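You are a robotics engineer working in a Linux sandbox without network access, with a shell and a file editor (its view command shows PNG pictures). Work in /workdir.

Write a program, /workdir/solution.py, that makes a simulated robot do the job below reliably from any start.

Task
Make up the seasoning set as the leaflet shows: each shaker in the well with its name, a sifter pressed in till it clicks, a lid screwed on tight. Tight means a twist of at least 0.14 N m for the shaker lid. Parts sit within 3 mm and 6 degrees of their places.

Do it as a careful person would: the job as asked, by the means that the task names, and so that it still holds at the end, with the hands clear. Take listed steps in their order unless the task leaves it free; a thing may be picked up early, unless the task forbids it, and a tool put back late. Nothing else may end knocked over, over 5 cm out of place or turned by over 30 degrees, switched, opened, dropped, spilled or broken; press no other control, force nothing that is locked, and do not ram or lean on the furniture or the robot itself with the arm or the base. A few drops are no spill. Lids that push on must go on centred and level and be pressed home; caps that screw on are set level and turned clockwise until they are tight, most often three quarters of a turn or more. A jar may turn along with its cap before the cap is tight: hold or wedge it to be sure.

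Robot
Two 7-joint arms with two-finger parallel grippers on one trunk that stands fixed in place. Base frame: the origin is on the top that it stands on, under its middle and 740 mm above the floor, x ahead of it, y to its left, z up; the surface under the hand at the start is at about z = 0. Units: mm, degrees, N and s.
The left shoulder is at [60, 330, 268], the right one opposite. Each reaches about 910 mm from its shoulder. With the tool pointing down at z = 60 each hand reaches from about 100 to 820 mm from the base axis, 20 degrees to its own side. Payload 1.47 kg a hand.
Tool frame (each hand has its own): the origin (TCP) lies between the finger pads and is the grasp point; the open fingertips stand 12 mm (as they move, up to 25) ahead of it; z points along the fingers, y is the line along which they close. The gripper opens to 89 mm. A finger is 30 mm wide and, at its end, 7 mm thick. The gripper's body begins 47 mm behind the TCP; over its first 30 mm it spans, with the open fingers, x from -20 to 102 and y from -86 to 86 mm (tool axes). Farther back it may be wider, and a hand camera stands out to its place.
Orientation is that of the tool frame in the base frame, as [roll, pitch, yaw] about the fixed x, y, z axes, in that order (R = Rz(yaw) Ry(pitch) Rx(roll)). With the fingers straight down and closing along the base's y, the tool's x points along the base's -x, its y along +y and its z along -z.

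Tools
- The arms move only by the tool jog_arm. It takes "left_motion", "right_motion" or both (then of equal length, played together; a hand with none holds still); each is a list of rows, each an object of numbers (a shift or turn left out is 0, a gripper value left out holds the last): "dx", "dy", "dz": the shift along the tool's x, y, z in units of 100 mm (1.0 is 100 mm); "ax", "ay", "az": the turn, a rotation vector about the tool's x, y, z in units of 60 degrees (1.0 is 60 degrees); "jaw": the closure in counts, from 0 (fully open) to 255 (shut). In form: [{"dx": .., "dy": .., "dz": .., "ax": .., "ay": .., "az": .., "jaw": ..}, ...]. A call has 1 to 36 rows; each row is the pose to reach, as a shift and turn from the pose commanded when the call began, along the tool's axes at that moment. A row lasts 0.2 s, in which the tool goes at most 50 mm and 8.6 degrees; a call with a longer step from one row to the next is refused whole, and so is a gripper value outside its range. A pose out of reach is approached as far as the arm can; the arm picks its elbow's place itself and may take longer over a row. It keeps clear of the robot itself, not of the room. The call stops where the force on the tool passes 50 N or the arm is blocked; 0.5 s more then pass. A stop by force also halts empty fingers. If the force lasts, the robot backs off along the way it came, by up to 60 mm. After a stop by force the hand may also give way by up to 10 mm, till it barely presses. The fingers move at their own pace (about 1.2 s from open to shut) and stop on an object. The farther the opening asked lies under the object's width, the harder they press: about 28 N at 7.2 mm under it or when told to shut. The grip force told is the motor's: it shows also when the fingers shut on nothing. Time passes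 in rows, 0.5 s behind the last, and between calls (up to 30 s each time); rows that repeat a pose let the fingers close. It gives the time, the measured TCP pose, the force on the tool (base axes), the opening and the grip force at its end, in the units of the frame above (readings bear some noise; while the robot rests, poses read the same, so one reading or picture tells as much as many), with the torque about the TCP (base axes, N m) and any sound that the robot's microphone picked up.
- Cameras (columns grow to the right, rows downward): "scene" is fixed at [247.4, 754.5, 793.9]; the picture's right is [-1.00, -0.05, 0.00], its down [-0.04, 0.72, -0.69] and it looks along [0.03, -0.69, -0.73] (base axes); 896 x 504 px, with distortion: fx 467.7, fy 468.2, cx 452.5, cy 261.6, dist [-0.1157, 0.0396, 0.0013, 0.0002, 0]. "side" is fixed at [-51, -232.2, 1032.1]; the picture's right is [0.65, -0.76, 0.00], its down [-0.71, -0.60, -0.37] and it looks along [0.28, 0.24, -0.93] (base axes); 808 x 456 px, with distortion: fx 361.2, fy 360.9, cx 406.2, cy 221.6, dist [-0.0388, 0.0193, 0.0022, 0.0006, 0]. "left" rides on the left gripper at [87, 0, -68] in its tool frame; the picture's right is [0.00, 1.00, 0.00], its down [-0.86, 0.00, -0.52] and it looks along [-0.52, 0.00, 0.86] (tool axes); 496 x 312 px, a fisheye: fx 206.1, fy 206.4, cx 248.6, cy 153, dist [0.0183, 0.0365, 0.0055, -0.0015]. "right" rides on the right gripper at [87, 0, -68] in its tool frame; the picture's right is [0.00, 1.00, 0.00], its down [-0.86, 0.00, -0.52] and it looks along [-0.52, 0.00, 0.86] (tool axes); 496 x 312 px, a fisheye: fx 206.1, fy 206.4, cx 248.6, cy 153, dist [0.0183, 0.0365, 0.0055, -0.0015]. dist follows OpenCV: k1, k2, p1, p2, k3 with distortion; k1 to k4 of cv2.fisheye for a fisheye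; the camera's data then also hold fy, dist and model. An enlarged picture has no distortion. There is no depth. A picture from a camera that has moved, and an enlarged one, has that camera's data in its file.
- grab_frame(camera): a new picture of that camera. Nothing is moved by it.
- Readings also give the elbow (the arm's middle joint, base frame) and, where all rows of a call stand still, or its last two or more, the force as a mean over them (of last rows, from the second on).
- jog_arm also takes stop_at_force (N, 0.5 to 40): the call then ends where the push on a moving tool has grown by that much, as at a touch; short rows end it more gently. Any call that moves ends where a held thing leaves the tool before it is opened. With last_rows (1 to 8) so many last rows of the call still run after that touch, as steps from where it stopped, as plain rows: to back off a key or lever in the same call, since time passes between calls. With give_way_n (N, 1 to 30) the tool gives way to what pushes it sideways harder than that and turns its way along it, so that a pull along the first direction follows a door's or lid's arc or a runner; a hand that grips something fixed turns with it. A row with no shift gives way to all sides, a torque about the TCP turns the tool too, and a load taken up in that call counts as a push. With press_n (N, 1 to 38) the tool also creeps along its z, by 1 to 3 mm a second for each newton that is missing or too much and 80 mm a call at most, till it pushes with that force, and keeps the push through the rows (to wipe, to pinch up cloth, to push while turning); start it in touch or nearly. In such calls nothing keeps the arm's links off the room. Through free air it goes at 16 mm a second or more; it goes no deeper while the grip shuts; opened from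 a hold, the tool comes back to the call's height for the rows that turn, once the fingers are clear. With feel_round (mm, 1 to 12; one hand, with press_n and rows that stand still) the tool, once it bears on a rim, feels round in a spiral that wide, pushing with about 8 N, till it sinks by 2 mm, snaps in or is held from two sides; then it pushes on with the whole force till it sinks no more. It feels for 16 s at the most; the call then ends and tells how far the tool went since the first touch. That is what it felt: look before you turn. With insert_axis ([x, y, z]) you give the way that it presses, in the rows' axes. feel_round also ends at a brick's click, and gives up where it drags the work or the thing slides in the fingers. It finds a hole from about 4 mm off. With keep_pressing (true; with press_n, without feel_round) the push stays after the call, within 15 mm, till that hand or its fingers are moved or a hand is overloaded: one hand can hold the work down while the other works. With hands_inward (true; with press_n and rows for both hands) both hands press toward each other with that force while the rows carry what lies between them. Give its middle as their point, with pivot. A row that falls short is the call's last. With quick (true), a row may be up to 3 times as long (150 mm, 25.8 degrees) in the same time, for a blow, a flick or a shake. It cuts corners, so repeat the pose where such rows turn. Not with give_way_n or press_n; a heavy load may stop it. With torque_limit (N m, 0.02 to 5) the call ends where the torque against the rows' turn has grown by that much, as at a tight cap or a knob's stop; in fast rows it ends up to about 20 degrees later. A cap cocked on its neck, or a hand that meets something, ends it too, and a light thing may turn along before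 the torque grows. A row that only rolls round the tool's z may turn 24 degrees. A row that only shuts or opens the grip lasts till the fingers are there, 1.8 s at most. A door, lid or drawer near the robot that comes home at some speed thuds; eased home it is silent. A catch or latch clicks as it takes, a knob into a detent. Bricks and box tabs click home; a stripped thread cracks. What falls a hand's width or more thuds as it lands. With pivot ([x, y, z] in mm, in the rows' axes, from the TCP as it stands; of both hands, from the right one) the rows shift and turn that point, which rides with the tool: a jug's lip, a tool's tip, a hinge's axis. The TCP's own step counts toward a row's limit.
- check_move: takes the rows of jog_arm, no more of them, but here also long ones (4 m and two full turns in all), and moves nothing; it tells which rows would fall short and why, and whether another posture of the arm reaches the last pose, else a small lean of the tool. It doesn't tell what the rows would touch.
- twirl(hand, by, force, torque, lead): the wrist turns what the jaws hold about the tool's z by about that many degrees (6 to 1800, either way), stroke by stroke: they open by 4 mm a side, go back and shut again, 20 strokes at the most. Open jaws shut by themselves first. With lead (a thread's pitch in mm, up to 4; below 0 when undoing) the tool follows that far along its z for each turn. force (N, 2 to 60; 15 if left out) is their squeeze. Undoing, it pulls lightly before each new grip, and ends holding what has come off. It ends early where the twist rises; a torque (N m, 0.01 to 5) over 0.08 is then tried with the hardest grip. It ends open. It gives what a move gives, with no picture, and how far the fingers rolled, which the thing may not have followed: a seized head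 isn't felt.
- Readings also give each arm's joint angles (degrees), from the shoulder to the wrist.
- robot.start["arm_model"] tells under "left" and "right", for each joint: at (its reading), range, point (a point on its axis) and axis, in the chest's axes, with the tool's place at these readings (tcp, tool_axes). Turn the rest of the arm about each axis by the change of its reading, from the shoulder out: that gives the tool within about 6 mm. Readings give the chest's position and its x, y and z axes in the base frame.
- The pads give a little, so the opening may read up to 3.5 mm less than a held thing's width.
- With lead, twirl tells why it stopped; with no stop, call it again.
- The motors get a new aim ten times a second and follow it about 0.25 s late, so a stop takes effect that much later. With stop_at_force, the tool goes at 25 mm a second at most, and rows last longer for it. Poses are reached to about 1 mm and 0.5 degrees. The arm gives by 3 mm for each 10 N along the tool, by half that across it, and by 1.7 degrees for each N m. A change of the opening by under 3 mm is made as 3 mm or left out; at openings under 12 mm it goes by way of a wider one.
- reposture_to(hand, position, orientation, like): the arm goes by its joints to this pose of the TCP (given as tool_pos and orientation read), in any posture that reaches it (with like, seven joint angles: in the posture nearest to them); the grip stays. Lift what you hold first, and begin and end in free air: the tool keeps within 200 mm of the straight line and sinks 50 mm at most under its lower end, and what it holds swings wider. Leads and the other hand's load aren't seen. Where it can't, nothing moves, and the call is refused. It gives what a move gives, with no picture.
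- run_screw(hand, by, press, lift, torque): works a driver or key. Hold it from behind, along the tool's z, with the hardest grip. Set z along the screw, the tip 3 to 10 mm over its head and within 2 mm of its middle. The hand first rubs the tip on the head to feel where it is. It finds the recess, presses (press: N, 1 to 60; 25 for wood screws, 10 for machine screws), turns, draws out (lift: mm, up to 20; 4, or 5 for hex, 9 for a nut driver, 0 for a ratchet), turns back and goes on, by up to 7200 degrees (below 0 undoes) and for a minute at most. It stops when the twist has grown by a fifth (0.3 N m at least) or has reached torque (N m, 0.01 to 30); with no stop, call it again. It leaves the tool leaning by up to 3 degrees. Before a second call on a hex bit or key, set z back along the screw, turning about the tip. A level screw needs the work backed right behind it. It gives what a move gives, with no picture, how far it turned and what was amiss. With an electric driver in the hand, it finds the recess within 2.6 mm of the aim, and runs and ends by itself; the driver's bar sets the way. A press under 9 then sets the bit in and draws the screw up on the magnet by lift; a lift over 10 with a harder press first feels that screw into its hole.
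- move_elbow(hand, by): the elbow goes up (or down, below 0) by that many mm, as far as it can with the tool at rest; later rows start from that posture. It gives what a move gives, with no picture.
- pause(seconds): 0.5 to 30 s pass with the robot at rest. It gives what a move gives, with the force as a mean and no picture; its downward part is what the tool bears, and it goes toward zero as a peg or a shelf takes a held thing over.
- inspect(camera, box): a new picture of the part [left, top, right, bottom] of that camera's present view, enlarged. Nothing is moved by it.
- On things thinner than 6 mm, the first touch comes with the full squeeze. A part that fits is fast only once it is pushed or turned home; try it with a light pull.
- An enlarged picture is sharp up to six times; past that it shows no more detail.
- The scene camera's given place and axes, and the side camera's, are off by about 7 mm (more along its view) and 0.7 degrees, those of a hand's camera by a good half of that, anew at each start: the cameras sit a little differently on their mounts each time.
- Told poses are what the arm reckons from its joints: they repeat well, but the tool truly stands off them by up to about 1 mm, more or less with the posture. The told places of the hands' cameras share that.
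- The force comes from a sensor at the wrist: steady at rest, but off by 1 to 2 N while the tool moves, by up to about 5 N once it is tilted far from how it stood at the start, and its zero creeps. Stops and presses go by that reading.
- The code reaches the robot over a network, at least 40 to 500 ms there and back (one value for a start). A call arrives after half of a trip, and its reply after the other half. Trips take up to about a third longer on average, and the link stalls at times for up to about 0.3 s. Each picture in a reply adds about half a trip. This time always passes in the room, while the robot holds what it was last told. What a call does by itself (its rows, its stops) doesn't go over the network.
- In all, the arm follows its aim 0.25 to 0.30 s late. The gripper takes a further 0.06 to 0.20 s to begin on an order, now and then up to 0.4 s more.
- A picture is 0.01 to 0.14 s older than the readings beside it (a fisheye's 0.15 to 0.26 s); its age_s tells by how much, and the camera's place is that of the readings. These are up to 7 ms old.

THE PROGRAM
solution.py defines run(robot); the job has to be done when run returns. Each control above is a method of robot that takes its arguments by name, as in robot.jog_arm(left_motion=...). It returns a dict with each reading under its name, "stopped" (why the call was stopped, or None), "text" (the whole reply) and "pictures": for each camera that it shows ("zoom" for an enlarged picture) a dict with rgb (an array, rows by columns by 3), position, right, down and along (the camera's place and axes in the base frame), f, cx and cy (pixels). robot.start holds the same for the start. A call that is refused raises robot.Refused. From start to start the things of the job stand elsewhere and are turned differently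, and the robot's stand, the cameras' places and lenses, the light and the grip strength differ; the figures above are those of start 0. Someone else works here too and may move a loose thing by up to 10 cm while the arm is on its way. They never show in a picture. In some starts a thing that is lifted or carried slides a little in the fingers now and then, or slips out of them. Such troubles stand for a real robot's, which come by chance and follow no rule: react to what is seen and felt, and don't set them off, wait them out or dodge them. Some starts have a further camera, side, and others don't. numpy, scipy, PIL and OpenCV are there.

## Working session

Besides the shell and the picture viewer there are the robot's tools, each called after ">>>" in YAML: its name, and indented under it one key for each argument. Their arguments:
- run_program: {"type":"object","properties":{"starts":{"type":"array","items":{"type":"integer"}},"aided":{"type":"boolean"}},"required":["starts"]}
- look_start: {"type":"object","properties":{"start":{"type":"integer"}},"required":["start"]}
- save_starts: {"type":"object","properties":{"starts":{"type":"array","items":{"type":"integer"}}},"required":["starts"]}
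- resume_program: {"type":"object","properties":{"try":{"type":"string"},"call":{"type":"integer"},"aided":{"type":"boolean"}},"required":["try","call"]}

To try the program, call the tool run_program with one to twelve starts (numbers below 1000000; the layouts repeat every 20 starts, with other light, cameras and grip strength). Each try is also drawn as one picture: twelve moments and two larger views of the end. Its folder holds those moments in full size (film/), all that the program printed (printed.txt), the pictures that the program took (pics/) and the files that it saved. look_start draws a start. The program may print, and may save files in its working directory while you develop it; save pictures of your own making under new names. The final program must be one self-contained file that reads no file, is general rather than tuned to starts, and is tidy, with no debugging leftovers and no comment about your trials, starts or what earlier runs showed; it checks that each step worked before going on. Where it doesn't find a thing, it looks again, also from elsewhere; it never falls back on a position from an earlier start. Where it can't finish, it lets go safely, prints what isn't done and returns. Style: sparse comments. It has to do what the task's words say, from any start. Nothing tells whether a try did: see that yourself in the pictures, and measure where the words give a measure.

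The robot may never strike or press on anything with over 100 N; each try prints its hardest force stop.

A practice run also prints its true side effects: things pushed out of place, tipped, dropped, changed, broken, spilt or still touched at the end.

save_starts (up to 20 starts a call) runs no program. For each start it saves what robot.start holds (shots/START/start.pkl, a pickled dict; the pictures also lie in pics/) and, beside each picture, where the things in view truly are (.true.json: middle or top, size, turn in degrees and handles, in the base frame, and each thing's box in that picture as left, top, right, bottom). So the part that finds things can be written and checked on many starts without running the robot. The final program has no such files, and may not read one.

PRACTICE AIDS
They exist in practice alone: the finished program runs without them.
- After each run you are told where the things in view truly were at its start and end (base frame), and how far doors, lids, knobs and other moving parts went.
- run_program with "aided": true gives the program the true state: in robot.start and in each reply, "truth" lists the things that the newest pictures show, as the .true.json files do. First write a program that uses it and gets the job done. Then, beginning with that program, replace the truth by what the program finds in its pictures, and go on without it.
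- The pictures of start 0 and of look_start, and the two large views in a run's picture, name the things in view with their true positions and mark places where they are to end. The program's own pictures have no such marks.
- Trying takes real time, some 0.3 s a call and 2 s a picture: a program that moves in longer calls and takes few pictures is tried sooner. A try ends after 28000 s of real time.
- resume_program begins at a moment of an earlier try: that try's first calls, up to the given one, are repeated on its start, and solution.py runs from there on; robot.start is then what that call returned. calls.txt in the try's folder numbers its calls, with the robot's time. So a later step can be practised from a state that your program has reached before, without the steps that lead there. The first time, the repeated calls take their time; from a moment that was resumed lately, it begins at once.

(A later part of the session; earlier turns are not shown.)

```bash
cd /workdir/dev && cat p0_geom.py p1_arm.py
```

```text
"""Makes up the seasoning set: shakers into their wells, sifters pressed in, lids screwed on."""
import functools
import heapq
import itertools
import re
from collections import namedtuple

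import cv2
import numpy as np
from scipy.spatial import cKDTree
from scipy.spatial.transform import Rotation

UP = np.array([0.0, 0.0, 1.0])
FLIP = np.diag([1.0, -1.0, -1.0])
SPICES = ('garlic', 'paprika', 'basil', 'pepper')

# Sizes in mm. A thing's frame has its origin in the middle and z along its axis.
SIZE = {'shaker': (42, 42, 72), 'sifter': (34, 34, 11), 'lid': (42, 42, 20), 'neck': (34, 34, 0), 'block': (304, 96, 30),
        'leaflet': (420, 4, 297), 'lid board': (220, 220, 10), 'shaker board': (190, 190, 10)}
ROUND = ('sifter', 'lid', 'post')
WELL_X, WELL_Y, WELL_WIDTH, WELL_FLOOR = (-112.5, -37.5, 37.5, 112.5), 12.0, 44.0, 10.0
BOARD_TOP = 10.0
LEAFLET_LEAN = 27.0
NECK_WIDTH, NECK_HEIGHT, NECK_TOP = 34.0, 14.0, WELL_FLOOR + 72
SIFTER_TOP = NECK_TOP + 4
LID_TOP = NECK_TOP + 8
THREAD_PITCH, LID_TORQUE = 4.0, 0.25

CAMERA_AT = np.array([87.0, 0.0, -68.0])
CAMERA_AXES = np.array([[0, 1, 0], [-0.8557, 0, -0.5175], [-0.5175, 0, 0.8557]])
OPEN, AJAR = 89.0, 54.0
CLEARANCE = 16.0
TRIES = 4  # with one grip


class Trouble(Exception):
    """A step did not work out."""


class Cornered(Trouble):
    """An arm has no free way to a pose."""


class Shifted(Trouble):
    """A held thing is no longer held as it was."""


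class Slipped(Shifted):
    """A held thing has left the fingers."""

    def __init__(self, part):
        super().__init__(f'the {part.name} has slipped out of the fingers')
        self.part = part


# ---------------------------------------------------------------- geometry

def rv(degrees):
    return Rotation.from_rotvec(degrees, degrees=True).as_matrix()


def rotvec(R):
    return Rotation.from_matrix(R).as_rotvec(degrees=True)


def ry(a):
    c, s = np.cos(a), np.sin(a)
    o = np.zeros_like(c)
    return np.stack([c, o, s, o, o + 1, o, -s, o, c], -1).reshape(np.shape(c) + (3, 3))


def rz(a):
    c, s = np.cos(a), np.sin(a)
    o = np.zeros_like(c)
    return np.stack([c, -s, o, s, c, o, o, o, o + 1], -1).reshape(np.shape(c) + (3, 3))


def yawed(degrees):
    return rz(np.radians(degrees))


def wrap(angle, period=360):
    return (angle + period / 2) % period - period / 2


def unit(v):
    return v / (np.linalg.norm(v, axis=-1, keepdims=True) + 1e-12)


def bearing(v):
    return np.degrees(np.arctan2(v[1], v[0]))


def at_height(p, z):
    return np.array([p[0], p[1], z], float)


def lean_of(axis):
    """The rotation vector that takes the vertical to an axis."""
    across = np.cross(UP, axis)
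    return unit(across) * np.degrees(np.arctan2(np.linalg.norm(across), axis[2]))


def facing(heading, pitch=0.0):
    """Fingers down, the camera's side toward heading; pitch swings the fingers to that side."""
    return yawed(heading) @ FLIP @ ry(np.radians(pitch))


def heading_and_lean(R):
    lean = lean_of(-R[:, 2])
    return bearing(rv(-lean) @ R[:, 0]), lean


def lattice(low, high, step):
    """Points on the faces of a box."""
    ticks = [np.linspace(a, b, int(np.ceil(abs(b - a) / step)) + 1) for a, b in zip(low, high)]
    points = np.stack(np.meshgrid(*ticks, indexing='ij'), -1).reshape(-1, 3)
    return points[(np.isclose(points, low) | np.isclose(points, high)).any(1)]


class Thing:
    def __init__(self, kind, p, R=np.eye(3), size=None, name=None):
        self.kind, self.name = kind, name or kind
        self.p, self.R = np.array(p, float), np.array(R, float)
        self.half = np.array(SIZE[kind] if size is None else size, float) / 2
        self.score = self.match = 0.0

    def moved(self, p, R=None):
        return Thing(self.kind, p, self.R if R is None else R, 2 * self.half, self.name)

    def place(self, points):
        return np.asarray(points, float) @ self.R.T + self.p

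    def outline(self, margin=0.0, step=14):
        """Points on the thing's surface, or a margin outside it."""
        points = lattice(-self.half - margin, self.half + margin, step)
        if self.kind in ROUND:
            points[:, :2] = unit(points[:, :2]) * np.abs(points[:, :2]).max(1, keepdims=True)
        return self.place(points)

    @property
    def tilt(self):
        return np.degrees(np.arccos(np.clip(self.R[2, 2], -1, 1)))

    @property
    def yaw(self):
        return bearing(self.R[:, 0])

    def distance(self, points):
        """Signed distance of points from the thing."""
        local = (points - self.p) @ self.R
        if self.kind in ROUND:
            return box_distance(np.stack([np.hypot(local[..., 0], local[..., 1]), local[..., 2]], -1), self.half[1:])
        return box_distance(local, self.half)

    def hides(self, points, eye):
        """Whether the thing's box lies between the eye and each point."""
        start, way = (eye - self.p) @ self.R, (points - eye) @ self.R
        way = np.where(np.abs(way) < 1e-6, 1e-6, way)
        a, b = (-self.half - start) / way, (self.half - start) / way
        enter, leave = np.minimum(a, b).max(-1), np.maximum(a, b).min(-1)
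        return (enter < leave) & (enter < 0.99) & (leave > 0)


TABLE = Thing('table', (300, 0, -50), size=(3000, 3000, 100))


def box_distance(local, half):
    out = np.abs(local) - half
    return np.linalg.norm(np.maximum(out, 0), axis=-1) + np.minimum(out.max(-1), 0)


def tip_reach(width):
    """How far the fingertips stand ahead of the TCP: the fingers swing on 55 mm links."""
    return np.sqrt(55 ** 2 - (width / 2 - 9) ** 2) - 30


def finger_boxes(width):
    y, z = width / 2, tip_reach(width)
    boxes = [((-15, y, z - 9), (15, y + 7, z)), ((-15, y, z - 42), (15, y + 13.5, z - 9)),
             ((-15, y, z - 58), (15, y + 22, z - 42)), ((-15, y, z - 90), (15, y + 43, z - 58))]
    return boxes + [((a[0], -b[1], a[2]), (b[0], -a[1], b[2])) for a, b in boxes]


HAND_BODY = np.vstack([lattice(*box, 22) for box in (
    ((-22, -52, -77), (22, 52, -47)), ((-42, -55, -150), (42, 55, -77)), ((-68, -25, -170), (-42, 25, -95)),
    ((66, -20, -92), (104, 20, -47)), ((42, -10, -125), (66, 10, -75)), ((-48, -48, -290), (48, 48, -150)))])


@functools.lru_cache(64)
def hand_points(width):
    return np.vstack([HAND_BODY] + [lattice(*box, 8 if box[1][2] > 0 else 16) for box in finger_boxes(width)])


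def gap(points, obstacles):
    """The least distance of some points from a list of things."""
    low, high = points.min(0), points.max(0)
    near = [t for t in obstacles if (np.maximum(low - t.p, t.p - high) < np.abs(t.R) @ t.half + 40).all()]
    return min([40.0] + [t.distance(points).min() for t in near])


# ---------------------------------------------------------------- arms

class Chain:
    """Closed-form kinematics of one arm, from the model that the robot tells."""

    def __init__(self, model, chest):
        points = np.array(model['point'] + [model['tcp']], float)
        axes = np.array(model['axis'], float)
        for j, angle in enumerate(model['at']):
            back = rv(-angle * axes[j] / np.linalg.norm(axes[j]))
            points[j + 1:] = (points[j + 1:] - points[j]) @ back.T + points[j]
            axes[j + 1:] = axes[j + 1:] @ back.T
        self.sign = np.sign(axes[:, 1] + axes[:, 2])
        self.limits = np.array(model['range'], float)
        self.shoulder = points[0] + chest
        self.upper, self.fore, self.hand = np.diff(points[[0, 3, 5, 7]], axis=0) * [1, 0, 1]

    def postures(self, p, R):
        """All postures (degrees) that reach a pose, with three points at the elbow and three more along the forearm."""
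        q7 = np.radians(np.arange(-174.0, 175, 2))
        R6 = R @ np.diag([-1.0, -1, 1]) @ rz(-q7)
        reach = p - R6 @ self.hand - self.shoulder
        a, b = np.linalg.norm(self.upper), np.linalg.norm(self.fore)
        with np.errstate(invalid='ignore'):
            bend = np.arccos(((reach ** 2).sum(1) - a * a - b * b) / (2 * a * b))
            q4 = bend + np.arctan2(*self.upper[::2]) - np.arctan2(*self.fore[::2])
            v = ry(-q4) @ self.upper + self.fore
            u = np.einsum('nji,nj->ni', R6, reach)
            q5 = np.arcsin(-u[:, 1] / v[:, 0])
        q4, q7, u, v, R6 = (np.concatenate([x, x]) for x in (q4, q7, u, v, R6))
        q5 = np.r_[q5, np.pi - q5]
        q6 = np.arctan2(v[:, 0] * np.cos(q5), v[:, 2]) - np.arctan2(u[:, 0], u[:, 2])
        R4 = R6 @ ry(-q6) @ rz(-q5)
        R3 = R4 @ ry(-q4)
        q1 = np.arctan2(R3[:, 1, 2], R3[:, 0, 2])
        q2 = np.arccos(np.clip(R3[:, 2, 2], -1, 1))
        q3 = np.arctan2(R3[:, 2, 1], -R3[:, 2, 0])
        q = np.degrees(np.c_[q1, q2, q3, q4, q5, q6, q7])
        q = np.r_[q, q * [1, -1, 1, 1, 1, 1, 1] + [180, 0, 180, 0, 0, 0, 0]] * self.sign
        q[:, [0, 2, 4, 5]] = wrap(q[:, [0, 2, 4, 5]])
        elbow = self.shoulder + R3 @ self.upper
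        forearm = [elbow + R4 @ (self.fore * (1, 1, share)) for share in (0, 0.5, 0.75, 1)]
        outline = np.stack([elbow, elbow - R3[:, :, 0] * self.upper[0], *forearm], 1)
        outline = np.r_[outline, outline]
        ok = ((q > self.limits[:, 0]) & (q < self.limits[:, 1])).all(1)
        return q[ok], outline[ok]

    def rated(self, p, R):
        """Postures for a pose and their costs: elbow and wrist bent, joints off their ends, links clear of wall, pole and shoulder."""
        q, outline = self.postures(p, R)
        margin = np.minimum(q - self.limits[:, 0], self.limits[:, 1] - q)
        margin[:, 3] = 2 * np.minimum(q[:, 3] - 30, margin[:, 3])
        margin[:, 5] = np.minimum(q[:, 5] - 3, margin[:, 5])
        sideways = np.abs((outline[:, 0] - self.shoulder) @ unit(np.cross(UP, p - self.shoulder)))
        outward = -outline[:, :3, 1].min(1) - 330
        hand = np.broadcast_to(p - np.outer((60, 130, 200), R[:, 2]), (len(q), 3, 3))
        links = (np.concatenate([outline[:, 3:], hand], 1) - self.shoulder) @ yawed(self.sign[0] * q[:, 0])
        room = np.minimum(np.linalg.norm(np.abs(links) - (0, 70, 0), axis=2).min(1) - 124,
                          np.linalg.norm(outline[:, :, :2], axis=2).min(1) - 75)
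        cost = ((np.clip(30 - margin, 0, None) ** 2).sum(1) / 100 + (sideways / 130) ** 2 + (q[:, 2] / 120) ** 2
                + (q[:, 4] / 80) ** 2 + (np.clip(outward - 45, 0, None) / 15) ** 2 + (np.clip(20 - room, 0, None) / 10) ** 2)
        ok = (outline[:, 0, 2] > 290) & (outward < 85) & (room > 0) & (margin.min(1) > 4) & (np.abs(q[:, 4]) < 120)
        return q[ok], cost[ok]

    def strain(self, *poses):
        """How hard it is for the arm to go through some poses that lie close together."""
        q, spent = self.rated(*poses[0])
        for pose in poses[1:]:
            q, spent, _ = self.step(q, spent, *pose)
        crossing = max(-poses[0][0][1] * np.sign(self.shoulder[1]) - 130, 0) / 25
        return min(spent, default=np.inf) / len(poses) + crossing

    def easiest(self, p, R):
        q, cost = self.rated(p, R)
        return q[cost.argmin()]

    def roll(self, q):
        """How far the hand is rolled clockwise from having its camera outward."""
        return self.sign[6] * q[6]

    def step(self, before, spent, p, R):
        """The postures for a pose that can follow some others, their costs so far, and which one each follows best."""
        q, cost = self.rated(p, R) if len(before) else (before, spent)
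        if not len(q):
            return q, cost, None
        change = q[:, None] - before
        total = spent + (change ** 2) @ [0.3, 1, 0.3, 1, 1, 1, 0.2] / 40 ** 2 + ((change[..., 0] + change[..., 2]) / 40) ** 2
        slope = np.sin(np.radians(np.maximum(np.abs(q[:, None, 1]), np.abs(before[:, 1]))))
        swing = np.abs(change[..., [0, 2]]).max(-1) * slope
        total[(swing > 35) | (np.abs(change[..., [1, 3, 4, 5]]).max(-1) > 60)] = np.inf
        ok = np.isfinite(total).any(1)
        return q[ok], (cost + total.min(1))[ok], total.argmin(1)[ok]

    def follow(self, poses, start, square):
        """The cheapest run of postures through some poses, and its cost.

        With square, it ends with the shoulder's bulges pointing sideways, out of the other arm's way."""
        layers = [(np.array([start]), np.zeros(1), None)]
        for pose in poses:
            layers.append(self.step(*layers[-1][:2], *pose))
        q, spent, _ = layers[-1]
        if not len(q):
            return None, np.inf
        spent = spent + square * (q[:, 0] / 10) ** 2
        index, run = spent.argmin(), []
        for q, _, came in layers[:0:-1]:
            run.append(q[index])
            index = came[index]
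        return run[::-1], spent.min()


class Arm:
    def __init__(self, robot, side, readings):
        self.robot, self.side, self.readings = robot, side, readings
        self.chain = Chain(robot.start['arm_model'][side], np.array(robot.start['chest position']))
        self.lens = robot.start['pictures'][side]
        self.mount = np.zeros(6)
        self.load = None  # the held thing, in the tool's frame
        self.gripped = 0.0  # the opening at which it was taken
        self.faults = 0  # tries that have failed with this grip
        self.trail = []  # the poses and postures by which it has come
        self.heard = ''

    @property
    def p(self):
        return np.array(self.readings[self.side + '_tool_pos'], float)

    @property
    def R(self):
        return Rotation.from_euler('xyz', self.readings[self.side + '_orientation'], degrees=True).as_matrix()

    @property
    def joints(self):
        return np.array(self.readings[self.side + '_joint angles'], float)

    @property
    def width(self):
        return self.readings[self.side + '_gripper_width']

    @property
    def held(self):
        return self.load.moved(self.p + self.R @ self.load.p, self.R @ self.load.R)

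    def call(self, control, **arguments):
        try:
            reply = getattr(self.robot, control)(**arguments)
        except self.robot.Refused as refusal:
            raise Trouble(f'{control} was refused: {refusal}')
        self.readings.update(reply)
        self.heard += ' '.join(re.findall('heard:.*', reply['text']))
        if self.load is None:
            return reply
        if 'left the tool' in (reply['stopped'] or ''):
            self.rest()
        if self.width < 0.65 * self.gripped:
            lost, self.load = self.held, None
            raise Slipped(lost)
        if self.load.kind == 'shaker' and self.width < NECK_WIDTH + 4 < self.gripped:
            self.load.p -= 32 * self.load.R[:, 2]
            self.gripped, self.faults = self.width, TRIES
            raise Shifted(f'the {self.load.name} hangs by its neck')
        return reply

    def jog(self, rows, **options):
        return self.call('jog_arm', **{self.side + '_motion': rows}, **options)

    def line(self, p, R, step, **options):
        shift, turn = self.R.T @ (p - self.p), rotvec(self.R.T @ R)
        count = int(np.clip(np.ceil(max(np.linalg.norm(shift) / step, np.linalg.norm(turn) / 6)), 1, 36))
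        whole = np.r_[shift / 100, turn / 60]
        return self.jog([dict(zip(('dx', 'dy', 'dz', 'ax', 'ay', 'az'), (whole * (i + 1) / count).tolist()))
                         for i in range(count)], **options)

    def glide(self, p, R=None):
        """A straight move through free air."""
        R = self.R if R is None else R
        for _ in range(2):
            stopped = self.line(p, R, 14)['stopped']
            if stopped:
                raise Trouble(stopped)
            if np.linalg.norm(self.p - p) < 4:
                return
        raise Trouble(f'the {self.side} arm fell short')

    def feel(self, p, force, step=2.0):
        """A slow straight move that ends at a touch; tells whether it did."""
        return bool(self.line(p, self.R, step, stop_at_force=force)['stopped'])

    def settle(self, p, R, slack=0.25):
        """Works off the last millimetre."""
        for k in range(10):
            miss, turn = p - self.p, rotvec(R @ self.R.T)
            if max(np.linalg.norm(miss * (1, 1, 0.3)), 0.6 * np.linalg.norm(turn)) < slack + 0.06 * k:
                break
            self.line(self.p + 0.6 * miss, rv(0.6 * turn) @ self.R, 5)

    def grip(self, width):
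        self.jog([{'jaw': float(np.clip(255 * (1 - width / OPEN), 0, 255))}])

    def release(self):
        self.load = None
        self.grip(self.width + 11)

    def rest(self):
        self.call('pause', seconds=0.5)

    def shape(self):
        return np.vstack([hand_points(self.width)] + ([] if self.load is None else [self.load.outline()]))

    def route(self, p, R, height, ease, haste, arc):
        """Poses from here to a goal: up, across at a height, down.

        The way across may ease in to a handy reach, do its turning early or late, and arc round the shoulder."""
        shoulder = self.chain.shoulder[:2]
        (a0, lean0), (a1, lean1) = heading_and_lean(self.R), heading_and_lean(R)
        out0, out1 = self.p[:2] - shoulder, p[:2] - shoulder
        if ease:
            out0, out1 = (unit(out) * np.clip(np.linalg.norm(out), 280, 600) for out in (out0, out1))
        b0, b1 = bearing(out0), bearing(out1)
        guess0, guess1 = b0 - self.chain.roll(self.joints), b1 - self.chain.roll(self.chain.easiest(p, R))
        a0, a1 = guess0 + wrap(a0 - guess0), guess1 + wrap(a1 - guess1)
        z0, z1 = max(height, self.p[2]), max(height, p[2])
        turns = max(abs(a1 - a0) / 100, np.linalg.norm(lean1 - lean0) / 20) * (1 + abs(haste))
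        count = int(np.ceil(max(np.linalg.norm(out1 - out0) / 130, abs(b1 - b0) / 25, turns, abs(z1 - z0) / 130, 1)))
        raised = at_height(shoulder + out0, z0)
        poses = [(raised, self.R)] if np.linalg.norm(raised - self.p) > 3 else []
        for t in np.arange(1, count + 1) / count:
            out, turned_by = out0 + t * (out1 - out0), np.clip(t + haste * min(t, 1 - t), 0, 1)
            if arc:
                radius = (1 - t) * np.linalg.norm(out0) + t * np.linalg.norm(out1)
                out = yawed(b0 + t * (b1 - b0))[:2, 0] * radius
            poses.append((at_height(shoulder + out, z0 + t * (z1 - z0)),
                          rv(lean0 + turned_by * (lean1 - lean0)) @ facing(a0 + turned_by * (a1 - a0))))
        return poses + [(p, R)] * int(np.linalg.norm(poses[-1][0] - p) > 1)

    def clears(self, poses, obstacles):
        """Whether a route keeps its distance; near its ends it only has to come no closer than they are."""
        shape, poses = self.shape(), [(self.p, self.R)] + poses
        ends = [(p, min(gap(shape @ R.T + p, obstacles) - 1, CLEARANCE)) for p, R in (poses[0], poses[-1])]
        for (p0, R0), (p1, R1) in zip(poses, poses[1:]):
            turn = rotvec(R0.T @ R1)
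            for t in np.arange(1, 7) / 6:
                p = p0 + t * (p1 - p0)
                needed = min(least + np.linalg.norm((p - end)[:2]) / 5 for end, least in ends)
                if gap(shape @ (R0 @ rv(t * turn)).T + p, obstacles) < min(needed, CLEARANCE):
                    return False
        return True

    def travel(self, p, R, obstacles, onward=(), square=False):
        """Goes to a pose through free air, arriving in a posture that suits the poses to follow."""
        p = np.array(p, float)
        if self.chain.strain((p, R), *onward) == np.inf:
            raise Trouble(f'the {self.side} arm cannot reach {p.round()}')
        lowest, ways = min(self.p[2], p[2]), []
        for height in [lowest] + [z for z in (110, 140, 175, 220, 270, 330) if z > lowest + 10]:
            for haste, ease, arc in itertools.product((0, 1, -1), (False, True), (True, False)):
                if (haste or ease) and ways:
                    break
                poses = self.route(p, R, height, ease, haste, arc)
                if self.clears(poses, obstacles):
                    run, cost = self.chain.follow(poses + list(onward), self.joints, square)
                    ways += [] if run is None else [(cost / len(run) + height / 30, poses, run)]
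            if any(way[0] < height / 30 + 2.5 for way in ways):
                break
        if not ways:
            raise Cornered(f'the {self.side} arm finds no way to {p.round()}')
        self.trail.append((self.p, self.R, self.joints))
        for pose, q in zip(*min(ways, key=lambda way: way[0])[1:]):
            self.swing(*pose, q)
            self.trail.append((*pose, q))
        self.rest()

    def swing(self, p, R, q):
        angles = Rotation.from_matrix(R).as_euler('xyz', degrees=True)
        stopped = self.call('reposture_to', hand=self.side, position=p.tolist(), orientation=angles.tolist(), like=q.tolist())['stopped']
        if stopped:
            self.rest()
            raise Trouble(stopped)

    def retrace(self, obstacles):
        """Goes one step back along the way it came."""
        p, R, q = self.trail.pop()
        if gap(self.shape() @ R.T + p, obstacles) < 3 or not self.clears([(p, R)], obstacles):
            raise Trouble(f'the {self.side} arm cannot go back')
        self.swing(p, R, q)
        self.rest()

    def picture(self, points):
        """An enlarged picture that takes in some points."""
        rays = (points - self.p - self.R @ CAMERA_AT) @ self.R @ CAMERA_AXES.T
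        angle = np.arctan2(np.hypot(rays[:, 0], rays[:, 1]), rays[:, 2])[:, None]
        bent = angle * np.polyval([*self.lens['dist'][::-1], 1], angle ** 2)
        pixels = (self.lens['cx'], self.lens['cy']) + self.lens['f'] * bent * unit(rays[:, :2])
        box = np.clip(np.r_[pixels.min(0), pixels.max(0)], 0, np.tile(self.lens['rgb'].shape[1::-1], 2))
        if min(box[2:] - box[:2]) < 15:
            raise Trouble(f'the place is out of the {self.side} camera\'s view')
        return self.zoom(box)

    def zoom(self, box):
        reply = self.call('inspect', camera=self.side, box=[int(v) for v in box])
        return View(reply['pictures']['zoom'], self, self.width)
```

```bash
cd /workdir/dev && cat p4_find.py p5_plan.py
```

```text
# ---------------------------------------------------------------- finding things

LIKELY = 0.45  # the score from which a part seen from afar is worth a look


def turns_of(*steps):
    """Turns for pairs of a tilt and the step between the directions to which a thing leans."""
    return np.array([yawed(a) @ rv([0, tilt, 0]) for tilt, step in steps for a in np.arange(0, 360 if tilt else 90, step)])


def floor_under(places, supports):
    """The height of what lies under each place."""
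    floor = np.zeros(places.shape[:-1])
    for thing in supports:
        inside = box_distance((places - thing.p[:2]) @ thing.R[:2, :2], thing.half[:2]) < -4
        floor = np.maximum(floor, inside * (thing.p[2] + thing.half[2]))
    return floor


def rest_heights(kind, places, turns, supports):
    """For each turn and place, how high a thing's middle is when it lies there."""
    outlines = Thing(kind, (0, 0, 0)).outline(step=18) @ turns.transpose(0, 2, 1)
    supports = [t for t in supports if t.distance(np.c_[places, np.full(len(places), t.p[2])]).min() < 40]
    return np.array([(floor_under(places[:, None] + points[:, :2], supports) - points[:, 2]).max(1) for points in outlines])


def peaks(borders, views, places, turns, heights, blur, count, apart):
    """The best poses, some way apart, out of all places and turns."""
    heights = np.broadcast_to(heights, (len(turns), len(places)))
    score = np.stack([agreement(borders, views, np.c_[places, z], np.tile(R, (len(places), 1, 1)), blur)
                      for R, z in zip(turns, heights)], 1)
    best, found = score.max(1), []
    while len(found) < count and best.max() > -np.inf:
        k = best.argmax()
        turn = score[k].argmax()
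        found.append((at_height(places[k], heights[turn, k]), turns[turn]))
        best[np.linalg.norm(places - places[k], axis=1) < apart] = -np.inf
    return found


def grid(low, high, step):
    return np.stack(np.meshgrid(*(np.arange(a, b + step / 2, step) for a, b in zip(low, high))), -1).reshape(-1, 2).astype(float)


def find_large(kind, views, low, high):
    """The block, a board or the leaflet, somewhere between two corners."""
    lean = rv([-LEAFLET_LEAN * (kind == 'leaflet'), 0, 0])
    yaws = np.arange(0, 90, 7.5) if 'board' in kind else np.arange(-135, -44, 5)
    turns, height = rz(np.radians(yaws)) @ lean, SIZE[kind][2] / 2 * lean[2, 2]
    borders = BORDERS[kind][::len(BORDERS[kind]) // 40]
    tries = [search(Thing(kind, p, R), views, (8, 8, 0, 0, 0, 3), (12, 8, 6, 4, 3), count=120)
             for p, R in peaks(borders, views, grid(low, high, 14), turns, height, 12, 3, 30)]
    return fit(max(tries, key=lambda t: t.score), views, (6, 6, 0, 0, 0, 3), (4, 3))


def settle_shaker(shaker, views):
    shaker = search(shaker, views, (4, 4, 4, 9, 9, 9), (5, 4, 3.5, 3, 2.5), BORDERS['shaker'][::2], 150)
    shaker = search(shaker, views, (1.5, 1.5, 1.5, 4, 4, 4), (2.5, 2, 1.5, 1.5), count=120)
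    shaker = fit(shaker, views, (2, 2, 2, 4, 4, 4))
    shaker.score += shaker.match
    return shaker


def liveliest(views, places, share):
    """The places around which the pictures look least like plain wood."""
    ball = 24 * unit(lattice((-1, -1, -1), (1, 1, 1), 1)) + np.c_[places, np.full(len(places), 35)][:, None]
    grey = np.array([sample(view.tinted, view.project(ball), 2 * view.scale(ball.mean((0, 1))))[..., 1] for view in views])
    wood = np.median([np.median(view.tinted[3][..., 1]) for view in views])
    spread = np.sqrt(grey.var(2) + 0.15 * (grey.mean(2) - wood) ** 2)
    mean = np.nansum(spread, 0) / (np.isfinite(spread).sum(0) + 0.3)
    return places[mean >= np.quantile(mean, 1 - share)]


def distinct(things, least, apart):
    kept = []
    for thing in sorted(things, key=lambda t: -t.score):
        if thing.score > least and all(np.linalg.norm(thing.p - other.p) > apart for other in kept):
            kept.append(thing)
    return kept


def find_shakers(views, places, count, supports):
    turns = turns_of((0, 18), (25, 60), (50, 40), (72, 30), (90, 20), (180, 30))
    broad = BORDERS['shaker'][BORDERS['shaker']['room'] > 2][::2]
    places = liveliest(views, places, min(500 / len(places), 1))
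    starts = peaks(broad, views, places, turns, rest_heights('shaker', places, turns, supports), 5, count, 16)
    return distinct([settle_shaker(Thing('shaker', p, R), views) for p, R in starts], LIKELY, 40)


def lettering(view, thing, middle, right, up, width, height):
    """The dark print in a field on a thing, cut to its extent; None where the field is not in sight."""
    u, v = np.meshgrid(np.linspace(-0.5, 0.5, 160), np.linspace(0.5, -0.5, 48))
    points = thing.place(middle + u[..., None] * width * np.array(right) + v[..., None] * height * np.array(up))
    if not view.sees(points).all():
        return None
    light = sample(view.tinted, view.project(points), 0.7)[..., 0]
    return cut(cv2.morphologyEx(light, cv2.MORPH_BLACKHAT, np.ones((23, 13))))


def cut(ink):
    ink = np.clip(ink / (np.percentile(ink, 95) + 1e-6), 0, 1)
    rows = np.flatnonzero(np.percentile(ink, 85, 1) > 0.45)
    if len(rows) < 5:
        return np.zeros(64 * 12)
    ink = ink[rows[0]:rows[-1] + 1].astype(np.float32)
    columns = np.flatnonzero(ink.max(0) > 0.28)
    ink = cv2.resize(ink[:, columns[0]:columns[-1] + 1], (64, 12), interpolation=cv2.INTER_AREA)
    ink = cv2.GaussianBlur(ink, (0, 0), 0.9).ravel()
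    return unit(ink - ink.mean())


def written(word):
    letters = [cv2.putText(np.zeros((90, 70), np.uint8), letter, (10, 70), cv2.FONT_HERSHEY_SIMPLEX, 2, 255, 8)
               for letter in word.upper()]
    return cut(np.hstack([np.pad(letter[:, letter.any(0)], ((0, 0), (3, 3))) for letter in letters]))


WORDS = np.array([written(word) for word in SPICES])


def spice_read(likeness):
    """The name that some print is clearly most like, or None."""
    second, first = np.sort(likeness)[-2:]
    return SPICES[likeness.argmax()] if first > max(second + 0.15, 0.4) else None


def read_label(shaker, views):
    """The name on the labels in sight."""
    total, weight = np.zeros(len(SPICES)), 1e-6
    for view, turn in itertools.product(views, rz(np.arange(4) * np.pi / 2)):
        side = shaker.moved(shaker.p, shaker.R @ turn)
        shown = unit(view.position - side.place([21, 0, 4])) @ side.R[:, 0]
        inks = [lettering(view, side, (21.2, y, 4.15 + z), (0, 1, 0), UP, 29.5, 9.5)
                for y in (0, -1, 1) for z in (0, -1, 1, -2, 2) if shown > 0.25]
        readings = [WORDS @ ink for ink in inks if ink is not None]
        if readings:
            total, weight = total + shown ** 2 * max(readings, key=max), weight + shown ** 2
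    return spice_read(total / weight)


def read_wells(block, views):
    """The number of the well for each spice."""
    wells = {}
    for well, x in enumerate(WELL_X):
        inks = [lettering(view, block, (x, -30, 15), (1, 0, 0), (0, 1, 0), 66, 22) for view in views]
        likeness = np.mean([WORDS @ ink for ink in inks if ink is not None] or np.zeros((1, len(SPICES))), 0)
        wells[spice_read(likeness)] = well
    if set(wells) != set(SPICES):
        raise Trouble('the names on the block are not readable')
    return wells


DISC = circle(0, 0, 0, 18.5, GREY, 7, 20)


CAP_TURNS = {'sifter': [turns_of((0, 90), (25, 45), (55, 30)), turns_of((125, 30), (155, 45), (180, 360))],
             'lid': [turns_of((0, 90), (25, 45), (50, 30)), turns_of((90, 15)), turns_of((130, 30), (155, 45), (180, 360))]}


def spun(sifter, views):
    """A sifter, turned so that its holes lie on those in the pictures."""
    R = sifter.R @ rz(np.radians(np.arange(0, 60, 3.0)))
    return sifter.moved(sifter.p, R[agreement(BORDERS['sifter'], views, np.tile(sifter.p, (len(R), 1)), R, 1.8).argmax()])


def settle_cap(cap, views, rough=True):
    if rough:
        broad = BORDERS[cap.kind][BORDERS[cap.kind]['room'] >= 2]
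        cap = search(cap, views, (2, 2, 3, 8, 8, 8), (3, 2.5, 2, 1.5, 1.2), broad, 150)
    cap = search(spun(cap, views) if cap.kind == 'sifter' else cap, views, (1, 1, 1, 3, 3, 3), (1.8, 1.2, 0.8), count=120)
    cap = fit(cap, views, (3, 3, 3, 8, 8, 8), (1.5, 1))
    cap.score = 2 * cap.score / len(views) + cap.match
    return cap


PLATE = np.array([point for point in grid((-12, -12), (12, 12), 1.5) if np.hypot(*point) < 12])
PERFORATION = np.exp(-(cKDTree(HOLES_AT).query(PLATE)[0] / 2.2) ** 2)


def perforations(view, height):
    """The sifters' faces in a picture: the pixels of each one's middle hole and of a mm along each of its axes."""
    scale = view.picture['f'] * view.told[2, 2] / (height - view.position[2])
    dark = cv2.GaussianBlur(view.tinted[0], (0, 0), 2 * scale) - cv2.GaussianBlur(view.tinted[0], (0, 0), scale)
    spots = np.argwhere(dark[..., 0] >= np.maximum(cv2.dilate(dark[..., 0], np.ones((int(3 * scale) | 1,) * 2)), 0.025))[:, ::-1]
    if len(spots) < len(HOLES_AT):
        return []
    around = cKDTree(spots).query(spots, len(HOLES_AT))[1][:, 1:]
    warps = np.linalg.inv(HOLES_AT[1:3]) @ (spots[around] - spots[:, None])[:, list(itertools.combinations(range(6), 2))]
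    stretch = np.linalg.svd(warps, compute_uv=False) / scale
    apt = (np.abs(stretch[..., 0] - 1) < 0.45) & (stretch[..., 1] > 0.25)
    patches = sample([dark], spots[np.nonzero(apt)[0], None] + PLATE @ warps[apt], 0.7)[..., 0]
    likeness = np.zeros(apt.shape)
    likeness[apt] = np.nan_to_num(unit(patches - patches.mean(1, keepdims=True)) @ unit(PERFORATION - PERFORATION.mean()))
    middles = np.flatnonzero(likeness.max(1) > likeness[around].max((1, 2), initial=0.68))
    return [spots[k] + np.vstack([(0, 0), warps[k, likeness[k].argmax()]]) for k in middles]


def by_its_holes(views, height):
    """Poses, one for each way up, of the sifters whose holes show."""
    found = []
    for view, pixels in [(view, pixels) for view in views for pixels in perforations(view, height)]:
        ray, *beside = unit(np.c_[pixels, np.ones(3)] @ np.linalg.inv(view.matrix).T)
        spin, (long, short), ways = np.linalg.svd(beside - ray, full_matrices=False)
        slope = np.arccos(short / long) + np.radians([[-8], [0], [8]])
        turns = []
        for angle in np.r_[slope, -slope]:
            x, y = spin @ [ways[0], np.cos(angle) * ways[1] + np.sin(angle) * ray]
            z = np.cross(x, y) * -np.sign(np.cross(x, y) @ ray)
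            turns.append(np.c_[x, np.cross(z, x), z])
        turns = np.repeat(turns, 61, 0)
        places = view.position + np.tile(np.linspace(0.85, 1.15, 61), 6)[:, None] * ray / long - 5.5 * turns[:, :, 2]
        for way in (np.eye(3), FLIP):
            score = agreement(BORDERS['sifter'], views, places, turns @ way, 1.8)
            found.append(Thing('sifter', places[score.argmax()], turns[score.argmax()] @ way))
            found[-1].score = 1 + score.max() / len(views)
    return found


def right_way_up(lid, views):
    """A lid's two ends have the same outline, but its top is smooth and its inside fluted."""
    shown = [unit(view.position - lid.p) @ lid.R[:, 2] * view.inside(view.project(lid.p)) for view in views]
    view, shown = max(zip(views, shown), key=lambda pair: abs(pair[1]))
    rings = np.multiply.outer((11, 13, 15, 16.5), rz(np.arange(90) * np.pi / 45)[:, :, 0]) + np.sign(shown) * lid.half[2] * UP
    light = sample(view.tinted, view.project(lid.place(rings)), 0.5 * view.scale(lid.p))[..., 0]
    smooth = np.abs(light - (np.roll(light, 2, 1) + np.roll(light, -2, 1)) / 2).mean() < 0.02
    if abs(shown) < 0.3 or smooth == (shown > 0):
        return lid
    other = lid.moved(lid.p, lid.R @ FLIP)
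    other.score = lid.score
    return fit(other, views, (3, 3, 3, 8, 8, 8), (1.5, 1))


def find_cap(views, places, supports, solids, *guesses):
    """The likeliest lid or sifter at one of some places, whichever way up it lies."""
    found = [settle_cap(Thing(guess.kind, guess.p, guess.R), views, rough) for guess in guesses for rough in (True, False)]
    for kind, families in CAP_TURNS.items():
        broad = BORDERS[kind][BORDERS[kind]['room'] >= 2]
        for turns in families:
            starts = peaks(broad, views, places, turns, rest_heights(kind, places, turns, supports), 2.5, 2, 6)
            found += [settle_cap(Thing(kind, p, R), views) for p, R in starts]
    for cap in found:
        cap.score -= max(abs(gap(cap.outline(step=10), supports + solids + [TABLE])) - 4, 0) / 15
    return max(found, key=lambda cap: cap.score)


def askew(lid, views):
    """Likely poses of a lid that has fallen on a shaker's neck and hangs there."""
    places, turns = grid(lid.p[:2] - 15, lid.p[:2] + 15, 3), turns_of((15, 30), (30, 20), (45, 15))
    return [Thing('lid', *pose) for pose in peaks(BORDERS['lid'], views, places, turns, lid.p[2] + 4, 2, 4, 3)]


def find_caps(views, places, count, supports, solids):
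    heights, found = floor_under(places, supports) + np.array([[11], [21]]), []
    for top, _ in peaks(DISC, views, places, [np.eye(3)] * 2, heights, 6, count, 25):
        top = search(Thing('lid', top), views, (3, 3, 4, 0, 0, 0), (6, 4, 3), DISC, 100).p
        showing = [view for view in views if view.sees(top + DISC['at'], supports + solids).mean() > 0.6]
        found += [find_cap(showing, grid(top[:2] - 9, top[:2] + 9, 3), supports, solids)] if showing else []
    for sifter in by_its_holes(views, 20):
        if 0 < sifter.p[2] < LID_TOP + 10 and all(np.linalg.norm(t.p - sifter.p) > 20 for t in solids):
            found.append(sifter)
    return distinct(found, LIKELY, 25)


def laid_flat(thing, views):
    """A thing that nearly stands on one of its ends is made to."""
    if (7 if thing.kind == 'lid' else 4) < thing.tilt < 173:
        return thing
    flat = thing.moved(thing.p, yawed(thing.yaw) @ (FLIP if thing.tilt > 90 else np.eye(3)))
    for floor in (0, BOARD_TOP, SIZE['block'][2]):
        if abs(thing.p[2] - thing.half[2] - floor) < 5:
            flat.p[2] = floor + thing.half[2]
    return fit(flat, views, (2, 2, 0.3, 0, 0, 2), (1.5, 1))


def see_level(thing, view, reach):
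    """Fits a thing whose height and tilt are known."""
    borders, holes = CLOSE_BORDERS[thing.kind], thing.kind == 'sifter'
    places = thing.p[:2] + grid((-reach, -reach), (reach, reach), 0.8 if holes else 0.4)
    turns = thing.R @ rz(np.radians(np.arange(0, 60 if holes else 1, 6)))
    starts = peaks(SIFTER_HOLES if holes else borders, [view], places, turns, thing.p[2], 1.2 if holes else 0.5, 4, 1.5)
    return max((fit(thing.moved(*start), [view], (2, 2, 0, 0, 0, 4 * holes), (1, 0.6, 0.5, 0.4), borders=borders) for start in starts),
               key=lambda t: t.match)


def see_held(held, view, axes):
    """Where a thing sits between the fingers, in which it may have slid or swung; axes are the tool's."""
    borders, spread = CLOSE_BORDERS[held.kind], np.array([3, 1.2, 3, 0.3, 6, 0])
    spin = np.array([0, 0, 0, 0, 0, 3 if held.kind == 'sifter' else 0.3])
    starts = [see_level(held, view, 5)] if held.kind in ROUND else []
    for shift in (0, 4.5, -4.5):
        near = search(held.moved(held.p + shift * axes[:, 0]), [view], spread, (3, 3, 2.5, 2, 1.5), borders[borders['room'] >= 2], 250, axes)
        near = spun(near, [view]) if held.kind == 'sifter' else near
        near = search(near, [view], spread / 3 + spin, (1.8, 1.5, 1, 0.7, 0.5), borders, 200, axes)
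        far = near.place([0, 0, near.half[2]]) - near.half[0] * axes[:, 0]
        for turn in rv(np.outer(np.linspace(-6, 6, 9 if held.kind == 'lid' else 3), axes[:, 1])):
            starts.append(near.moved(far + turn @ (near.p - far), turn @ near.R))
    return max((fit(start, [view], 2 * spread + spin + 0.3, (1, 0.6, 0.5, 0.4), borders=borders, axes=axes) for start in starts),
               key=lambda t: t.match)
# ---------------------------------------------------------------- choosing poses

Grasp = namedtuple('Grasp', 'arm load width opening final')
Rest = namedtuple('Rest', 'released tilt fall')

# Where the pads meet a thing: its width there, height over its middle, offset along the tool's x, depth behind the fingertips.
PLUG_WIDTH = 26.6
STRAIGHT_CONTACT = {'shaker': (42, 10, 0, 12), 'sifter': (34, 3.5, 0, 4), 'lid': (42, 2.5, 0, 7.5)}
OTHER_CONTACTS = {'shaker': [(42, height, 0, depth) for height in (10, 0) for depth in (12, 7)],
                  'sifter': [(34, 3.5, x, 3.3) for x in (0, 8, -8)] + [(PLUG_WIDTH, -2, x, 2) for x in (0, 13.5, -13.5)],
                  'lid': [(42, height, x, 6) for height in (3, -3) for x in (0, 8, -8)]}
ENDWISE_DEPTHS = {'shaker': (12, 7), 'sifter': (), 'lid': (-3,)}
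APPROACH, LIFT, STEEPEST = 65.0, 45.0, 61.0
STROKE = 170  # how far the hand swings round as it tightens a lid
ENTRY = {'shaker': 20.0, 'sifter': 7.0, 'lid': 16.0}  # how far over its seat a part first meets what takes it

# The tilts at which a thing can lie, with how far off them and how high it may be let go, and the cost of going on from there.
LEEWAY = {'shaker': {0: 3, 90: 15}, 'sifter': {0: 81, 180: 20}, 'lid': {0: 25, 90: 10, 180: 20}}
FALL = {'shaker': 0.5, 'sifter': 14, 'lid': 3}
REGRASP = {0: 18, 90: 65, 180: 115}


def post(x, y, radius, low, high):
    return Thing('post', (x, y, (low + high) / 2), size=(2 * radius, 2 * radius, high - low))


def cheapest(options, more):
    """Yields (cost, option) by rising cost; options come with a first cost, and more adds the rest when needed."""
    heap = [(cost, k, False, option) for k, (cost, option) in enumerate(options)]
    heapq.heapify(heap)
    while heap and heap[0][0] < np.inf:
        cost, k, whole, option = heapq.heappop(heap)
        if whole:
            yield cost, option
        else:
            heapq.heappush(heap, (cost + more(*option), k, True, option))


def squeeze(room, least, ample):
    """The cost of passing near something."""
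    return np.inf if room < least else 8 * max((ample - room) / (ample - least), 0) ** 2


def holding(thing, load):
    """The tool's pose when it holds a thing that way."""
    R = thing.R @ load.R.T
    return thing.p - R @ load.p, R


def slant(R):
    return np.degrees(np.arccos(np.clip(-R[2, 2], -1, 1)))


def rests(load, width):
    """Ways to let go of a held thing on the table, each with its cost."""
    def lowest(points):
        return (points @ turns[:, 2].T).min(0)

    pitches = np.arange(-60, 68, 2.5)
    turns = facing(0, pitches)
    bottom = lowest(load.outline(step=7))
    fall = np.maximum(bottom - np.minimum(lowest(HAND_BODY) - 6, lowest(hand_points(width)) - 0.5), 0)
    tilts = np.degrees(np.arccos(np.clip(turns[:, 2] @ load.R[:, 2], -1, 1)))
    for tilt, leeway in LEEWAY[load.kind].items():
        off = np.abs(tilts - tilt)
        cost = np.where((off <= leeway) & (fall <= FALL[load.kind]), off / 3 + fall + (pitches / 30) ** 2, np.inf)
        k = cost.argmin()
        if cost[k] < np.inf:
            height = turns[k, 2] @ load.p - bottom[k] + fall[k]
            yield REGRASP[tilt] + cost[k], Rest(load.moved(height * UP, turns[k] @ load.R), tilt, fall[k])


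def toppled(rest):
    """The thing, once it has come to lie."""
    thing = rest.released
    lean = lean_of(thing.R[:, 2])
    lying = thing.moved(thing.p, rv(rest.tilt * unit(lean) - lean) @ thing.R)
    lying.p[2] += thing.outline()[:, 2].min() - rest.fall - lying.outline()[:, 2].min()
    return lying


@functools.cache
def loads(kind):
    """The ways to hold a thing: the cost of what has to follow, its pose in the tool's frame, and its width there."""
    def between_pads(R, width, height, aside, depth):
        return Thing(kind, (aside, 0, tip_reach(width) - depth) - height * R[:, 2], R), width

    others = [between_pads(ry(np.radians(swing)) @ FLIP, *contact)
              for swing in (*range(-170, 181, 10), -125, 145) for contact in OTHER_CONTACTS[kind]]
    others += [between_pads(rv([roll, 0, 0]), SIZE[kind][2], 0, 0, depth) for roll in (90, -90) for depth in ENDWISE_DEPTHS[kind]]
    found = [(0, *between_pads(FLIP, *STRAIGHT_CONTACT[kind]))]
    for load, width in others:
        flange = Thing('post', load.place([0, 0, 3.5]), load.R, (34, 34, 4))
        cost = min((cost for cost, _ in rests(load, width)), default=np.inf)
        if cost < np.inf and (width != PLUG_WIDTH or gap(hand_points(width), [flange]) > 0.5):
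            found.append((cost + 3 + (load.p[2] - tip_reach(width)) / 4 + abs(load.p[0]) / 8, load, width))
    return [(cost, load.moved(load.p, load.R @ yawed(roll)), width)
            for cost, load, width in found for roll in range(0, 360, 15 if kind in ROUND else 90)]


def grasps(thing, around, supports, onward, dislike, limit):
    """Ways to take a thing, the best first; for each arm, around holds its obstacles and onward its cost at the well."""
    def more(arm, load, width, opening, _):
        p, R = holding(thing, load)
        cost = squeeze(gap(hand_points(width) @ R.T + p, supports), 1.5, 4.5) + squeeze(gap(HAND_BODY @ R.T + p, supports), 4, 12)
        if cost == np.inf:
            return cost
        hand = hand_points(opening) @ R.T
        for point in (p, p - 0.5 * APPROACH * R[:, 2], p - APPROACH * R[:, 2], p + LIFT * UP):
            room = gap(hand + point, around[arm])
            if room < -2:
                return np.inf
            cost += squeeze(room, 2.5, 12) / 2 if room > 2.5 else 150 - 10 * room  # a graze is the last resort
        return cost + arm.chain.strain((p - APPROACH * R[:, 2], R), (p, R), (p + LIFT * UP, R)) + dislike(arm, p, R)

    options = []
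    for arm, (cost, load, width) in itertools.product(around, loads(thing.kind)):
        lean, final = slant(thing.R @ load.R.T), not cost and onward[arm] < REGRASP[0]
        first = (onward[arm] if final else cost or REGRASP[0]) + (lean / 25) ** 2
        if lean < STEEPEST and first < limit:
            options += [(first + extra, Grasp(arm, load, width, min(width + play, OPEN), final)) for play, extra in ((20, 0), (9, 3))]
    return cheapest(options, more)


def approaches(arm, load, width, seat, obstacles, dislike):
    """Ways to bring a held part to its seat, the best first: a pose beside the seat, one over it and one in it."""
    def more(*run):
        (beside, R), _, (home, _) = run
        cost = 3 * squeeze(gap(shape @ R.T + beside, obstacles), 10, 22) + dislike(home, R) / 4
        cost += squeeze(min(gap(HAND_BODY @ R.T + home + rise * UP, obstacles) for rise in (0, LIFT)), 8, 25)
        cost += arm.chain.strain(*run) if cost < np.inf else 0
        if load.kind == 'lid' and cost < np.inf:
            swept = HAND_BODY @ (rz(np.radians(np.arange(0, -STROKE, -15))) @ R).transpose(0, 2, 1) + home
            cost += squeeze(gap(swept.reshape(-1, 3), obstacles), 5, 20)
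            cost += max(arm.chain.roll(arm.chain.easiest(home, R)) - 15, 0) / 4
        return cost

    shape, options = np.vstack([hand_points(width), load.outline()]), []
    step, rises = (15, [25]) if load.kind in ROUND else (90, [25, 75])
    for turn, rise in itertools.product(range(0, 360, step), rises):
        p, R = holding(seat.moved(seat.p, yawed(turn) @ seat.R), load)
        over = p + (ENTRY[load.kind] + rise) * UP
        options.append((6 * (R[:, 0] @ seat.R[:, 0]) ** 2 + rise / 25, ((over - 50 * R[:, 0], R), (over, R), (p + 6 * UP, R))))
    return cheapest(options, more)


def viewpoints(arm, target, distance, obstacles, wish):
    """Poses from which the hand's camera looks at a thing; wish rates a heading."""
    def more(p, R):
        cost = arm.chain.strain((p, R))
        if cost < np.inf:
            hidden = np.any([t.hides(points, p + R @ CAMERA_AT) for t in obstacles if t.kind != 'post'], 0)
            cost += squeeze(gap(hand @ R.T + p, obstacles), CLEARANCE + 2, 35) + 20 * hidden.mean()
        return cost

    hand, points, options = hand_points(max(arm.width, AJAR)), target.outline(step=25), []
    points = points[points[:, 2] >= target.p[2]]
    for heading, pitch, further in itertools.product(range(-180, 180, 15), (0, -20, 20), (0, 50, 110)):
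        R = facing(heading, pitch)
        p = target.p - R @ (CAMERA_AT + (distance + further) * CAMERA_AXES[2])
        edge_on = (1 - abs(target.R[:, 2] @ R @ CAMERA_AXES[2])) * (target.kind in ROUND)
        options.append((wish(heading) + abs(pitch) / 5 + further / 20 + 20 * edge_on ** 2, (p, R)))
    return cheapest(options, more)


def resting_places(arm, taker, boards, obstacles):
    """Where and how the held thing can be put down for an arm to take it again: upright if the grip allows it."""
    def more(thing, *_):
        p, R = holding(thing, arm.load)
        ends = (p + LIFT * UP, p, p - APPROACH * R[:, 2])
        cost = squeeze(gap(HAND_BODY @ R.T + p, [TABLE, *boards]), 5, 14)
        cost += sum(squeeze(gap(hand @ R.T + point, obstacles), 12, 30) for point in ends)
        return cost if cost == np.inf else cost + arm.chain.strain(*[(point, R) for point in ends])

    hand, spots = hand_points(arm.width + 11), grid((170, -330), (440, 560), 15)
    edge = np.min([box_distance(((spots - b.p[:2]) @ b.R[:2, :2]), b.half[:2]) for b in boards] + [np.full(len(spots), 99)], 0)
    spots = np.c_[spots, floor_under(spots, boards)]
    room = np.min([t.distance(spots + 20 * UP) for t in obstacles], 0)
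    cost = np.linalg.norm(spots[:, :2] - arm.p[:2], axis=1) / 80 + (np.clip(90 - room, 0, None) / 15) ** 2
    for each in {arm, taker}:
        cost += np.clip(np.abs(np.linalg.norm((spots - each.chain.shoulder)[:, :2], axis=1) - 430) - 130, 0, None) / 8
    options = []
    for first, (thing, tilt, fall) in rests(arm.load, arm.width):
        reach = np.abs(thing.outline()[:, :2]).max() + 14 + fall
        fits = np.flatnonzero((np.abs(edge) > reach) & (room > reach + 10))
        ranks = np.unique((len(fits) * np.linspace(0, 0.95, 50) ** 3).astype(int))[:len(fits)]
        options += [(first + cost[k], Rest(thing.moved(spots[k] + thing.p, yawed(yaw) @ thing.R), tilt, fall))
                    for k in fits[np.argsort(cost[fits])[ranks]] for yaw in range(0, 360, 30)]
    return cheapest(options, more)
```

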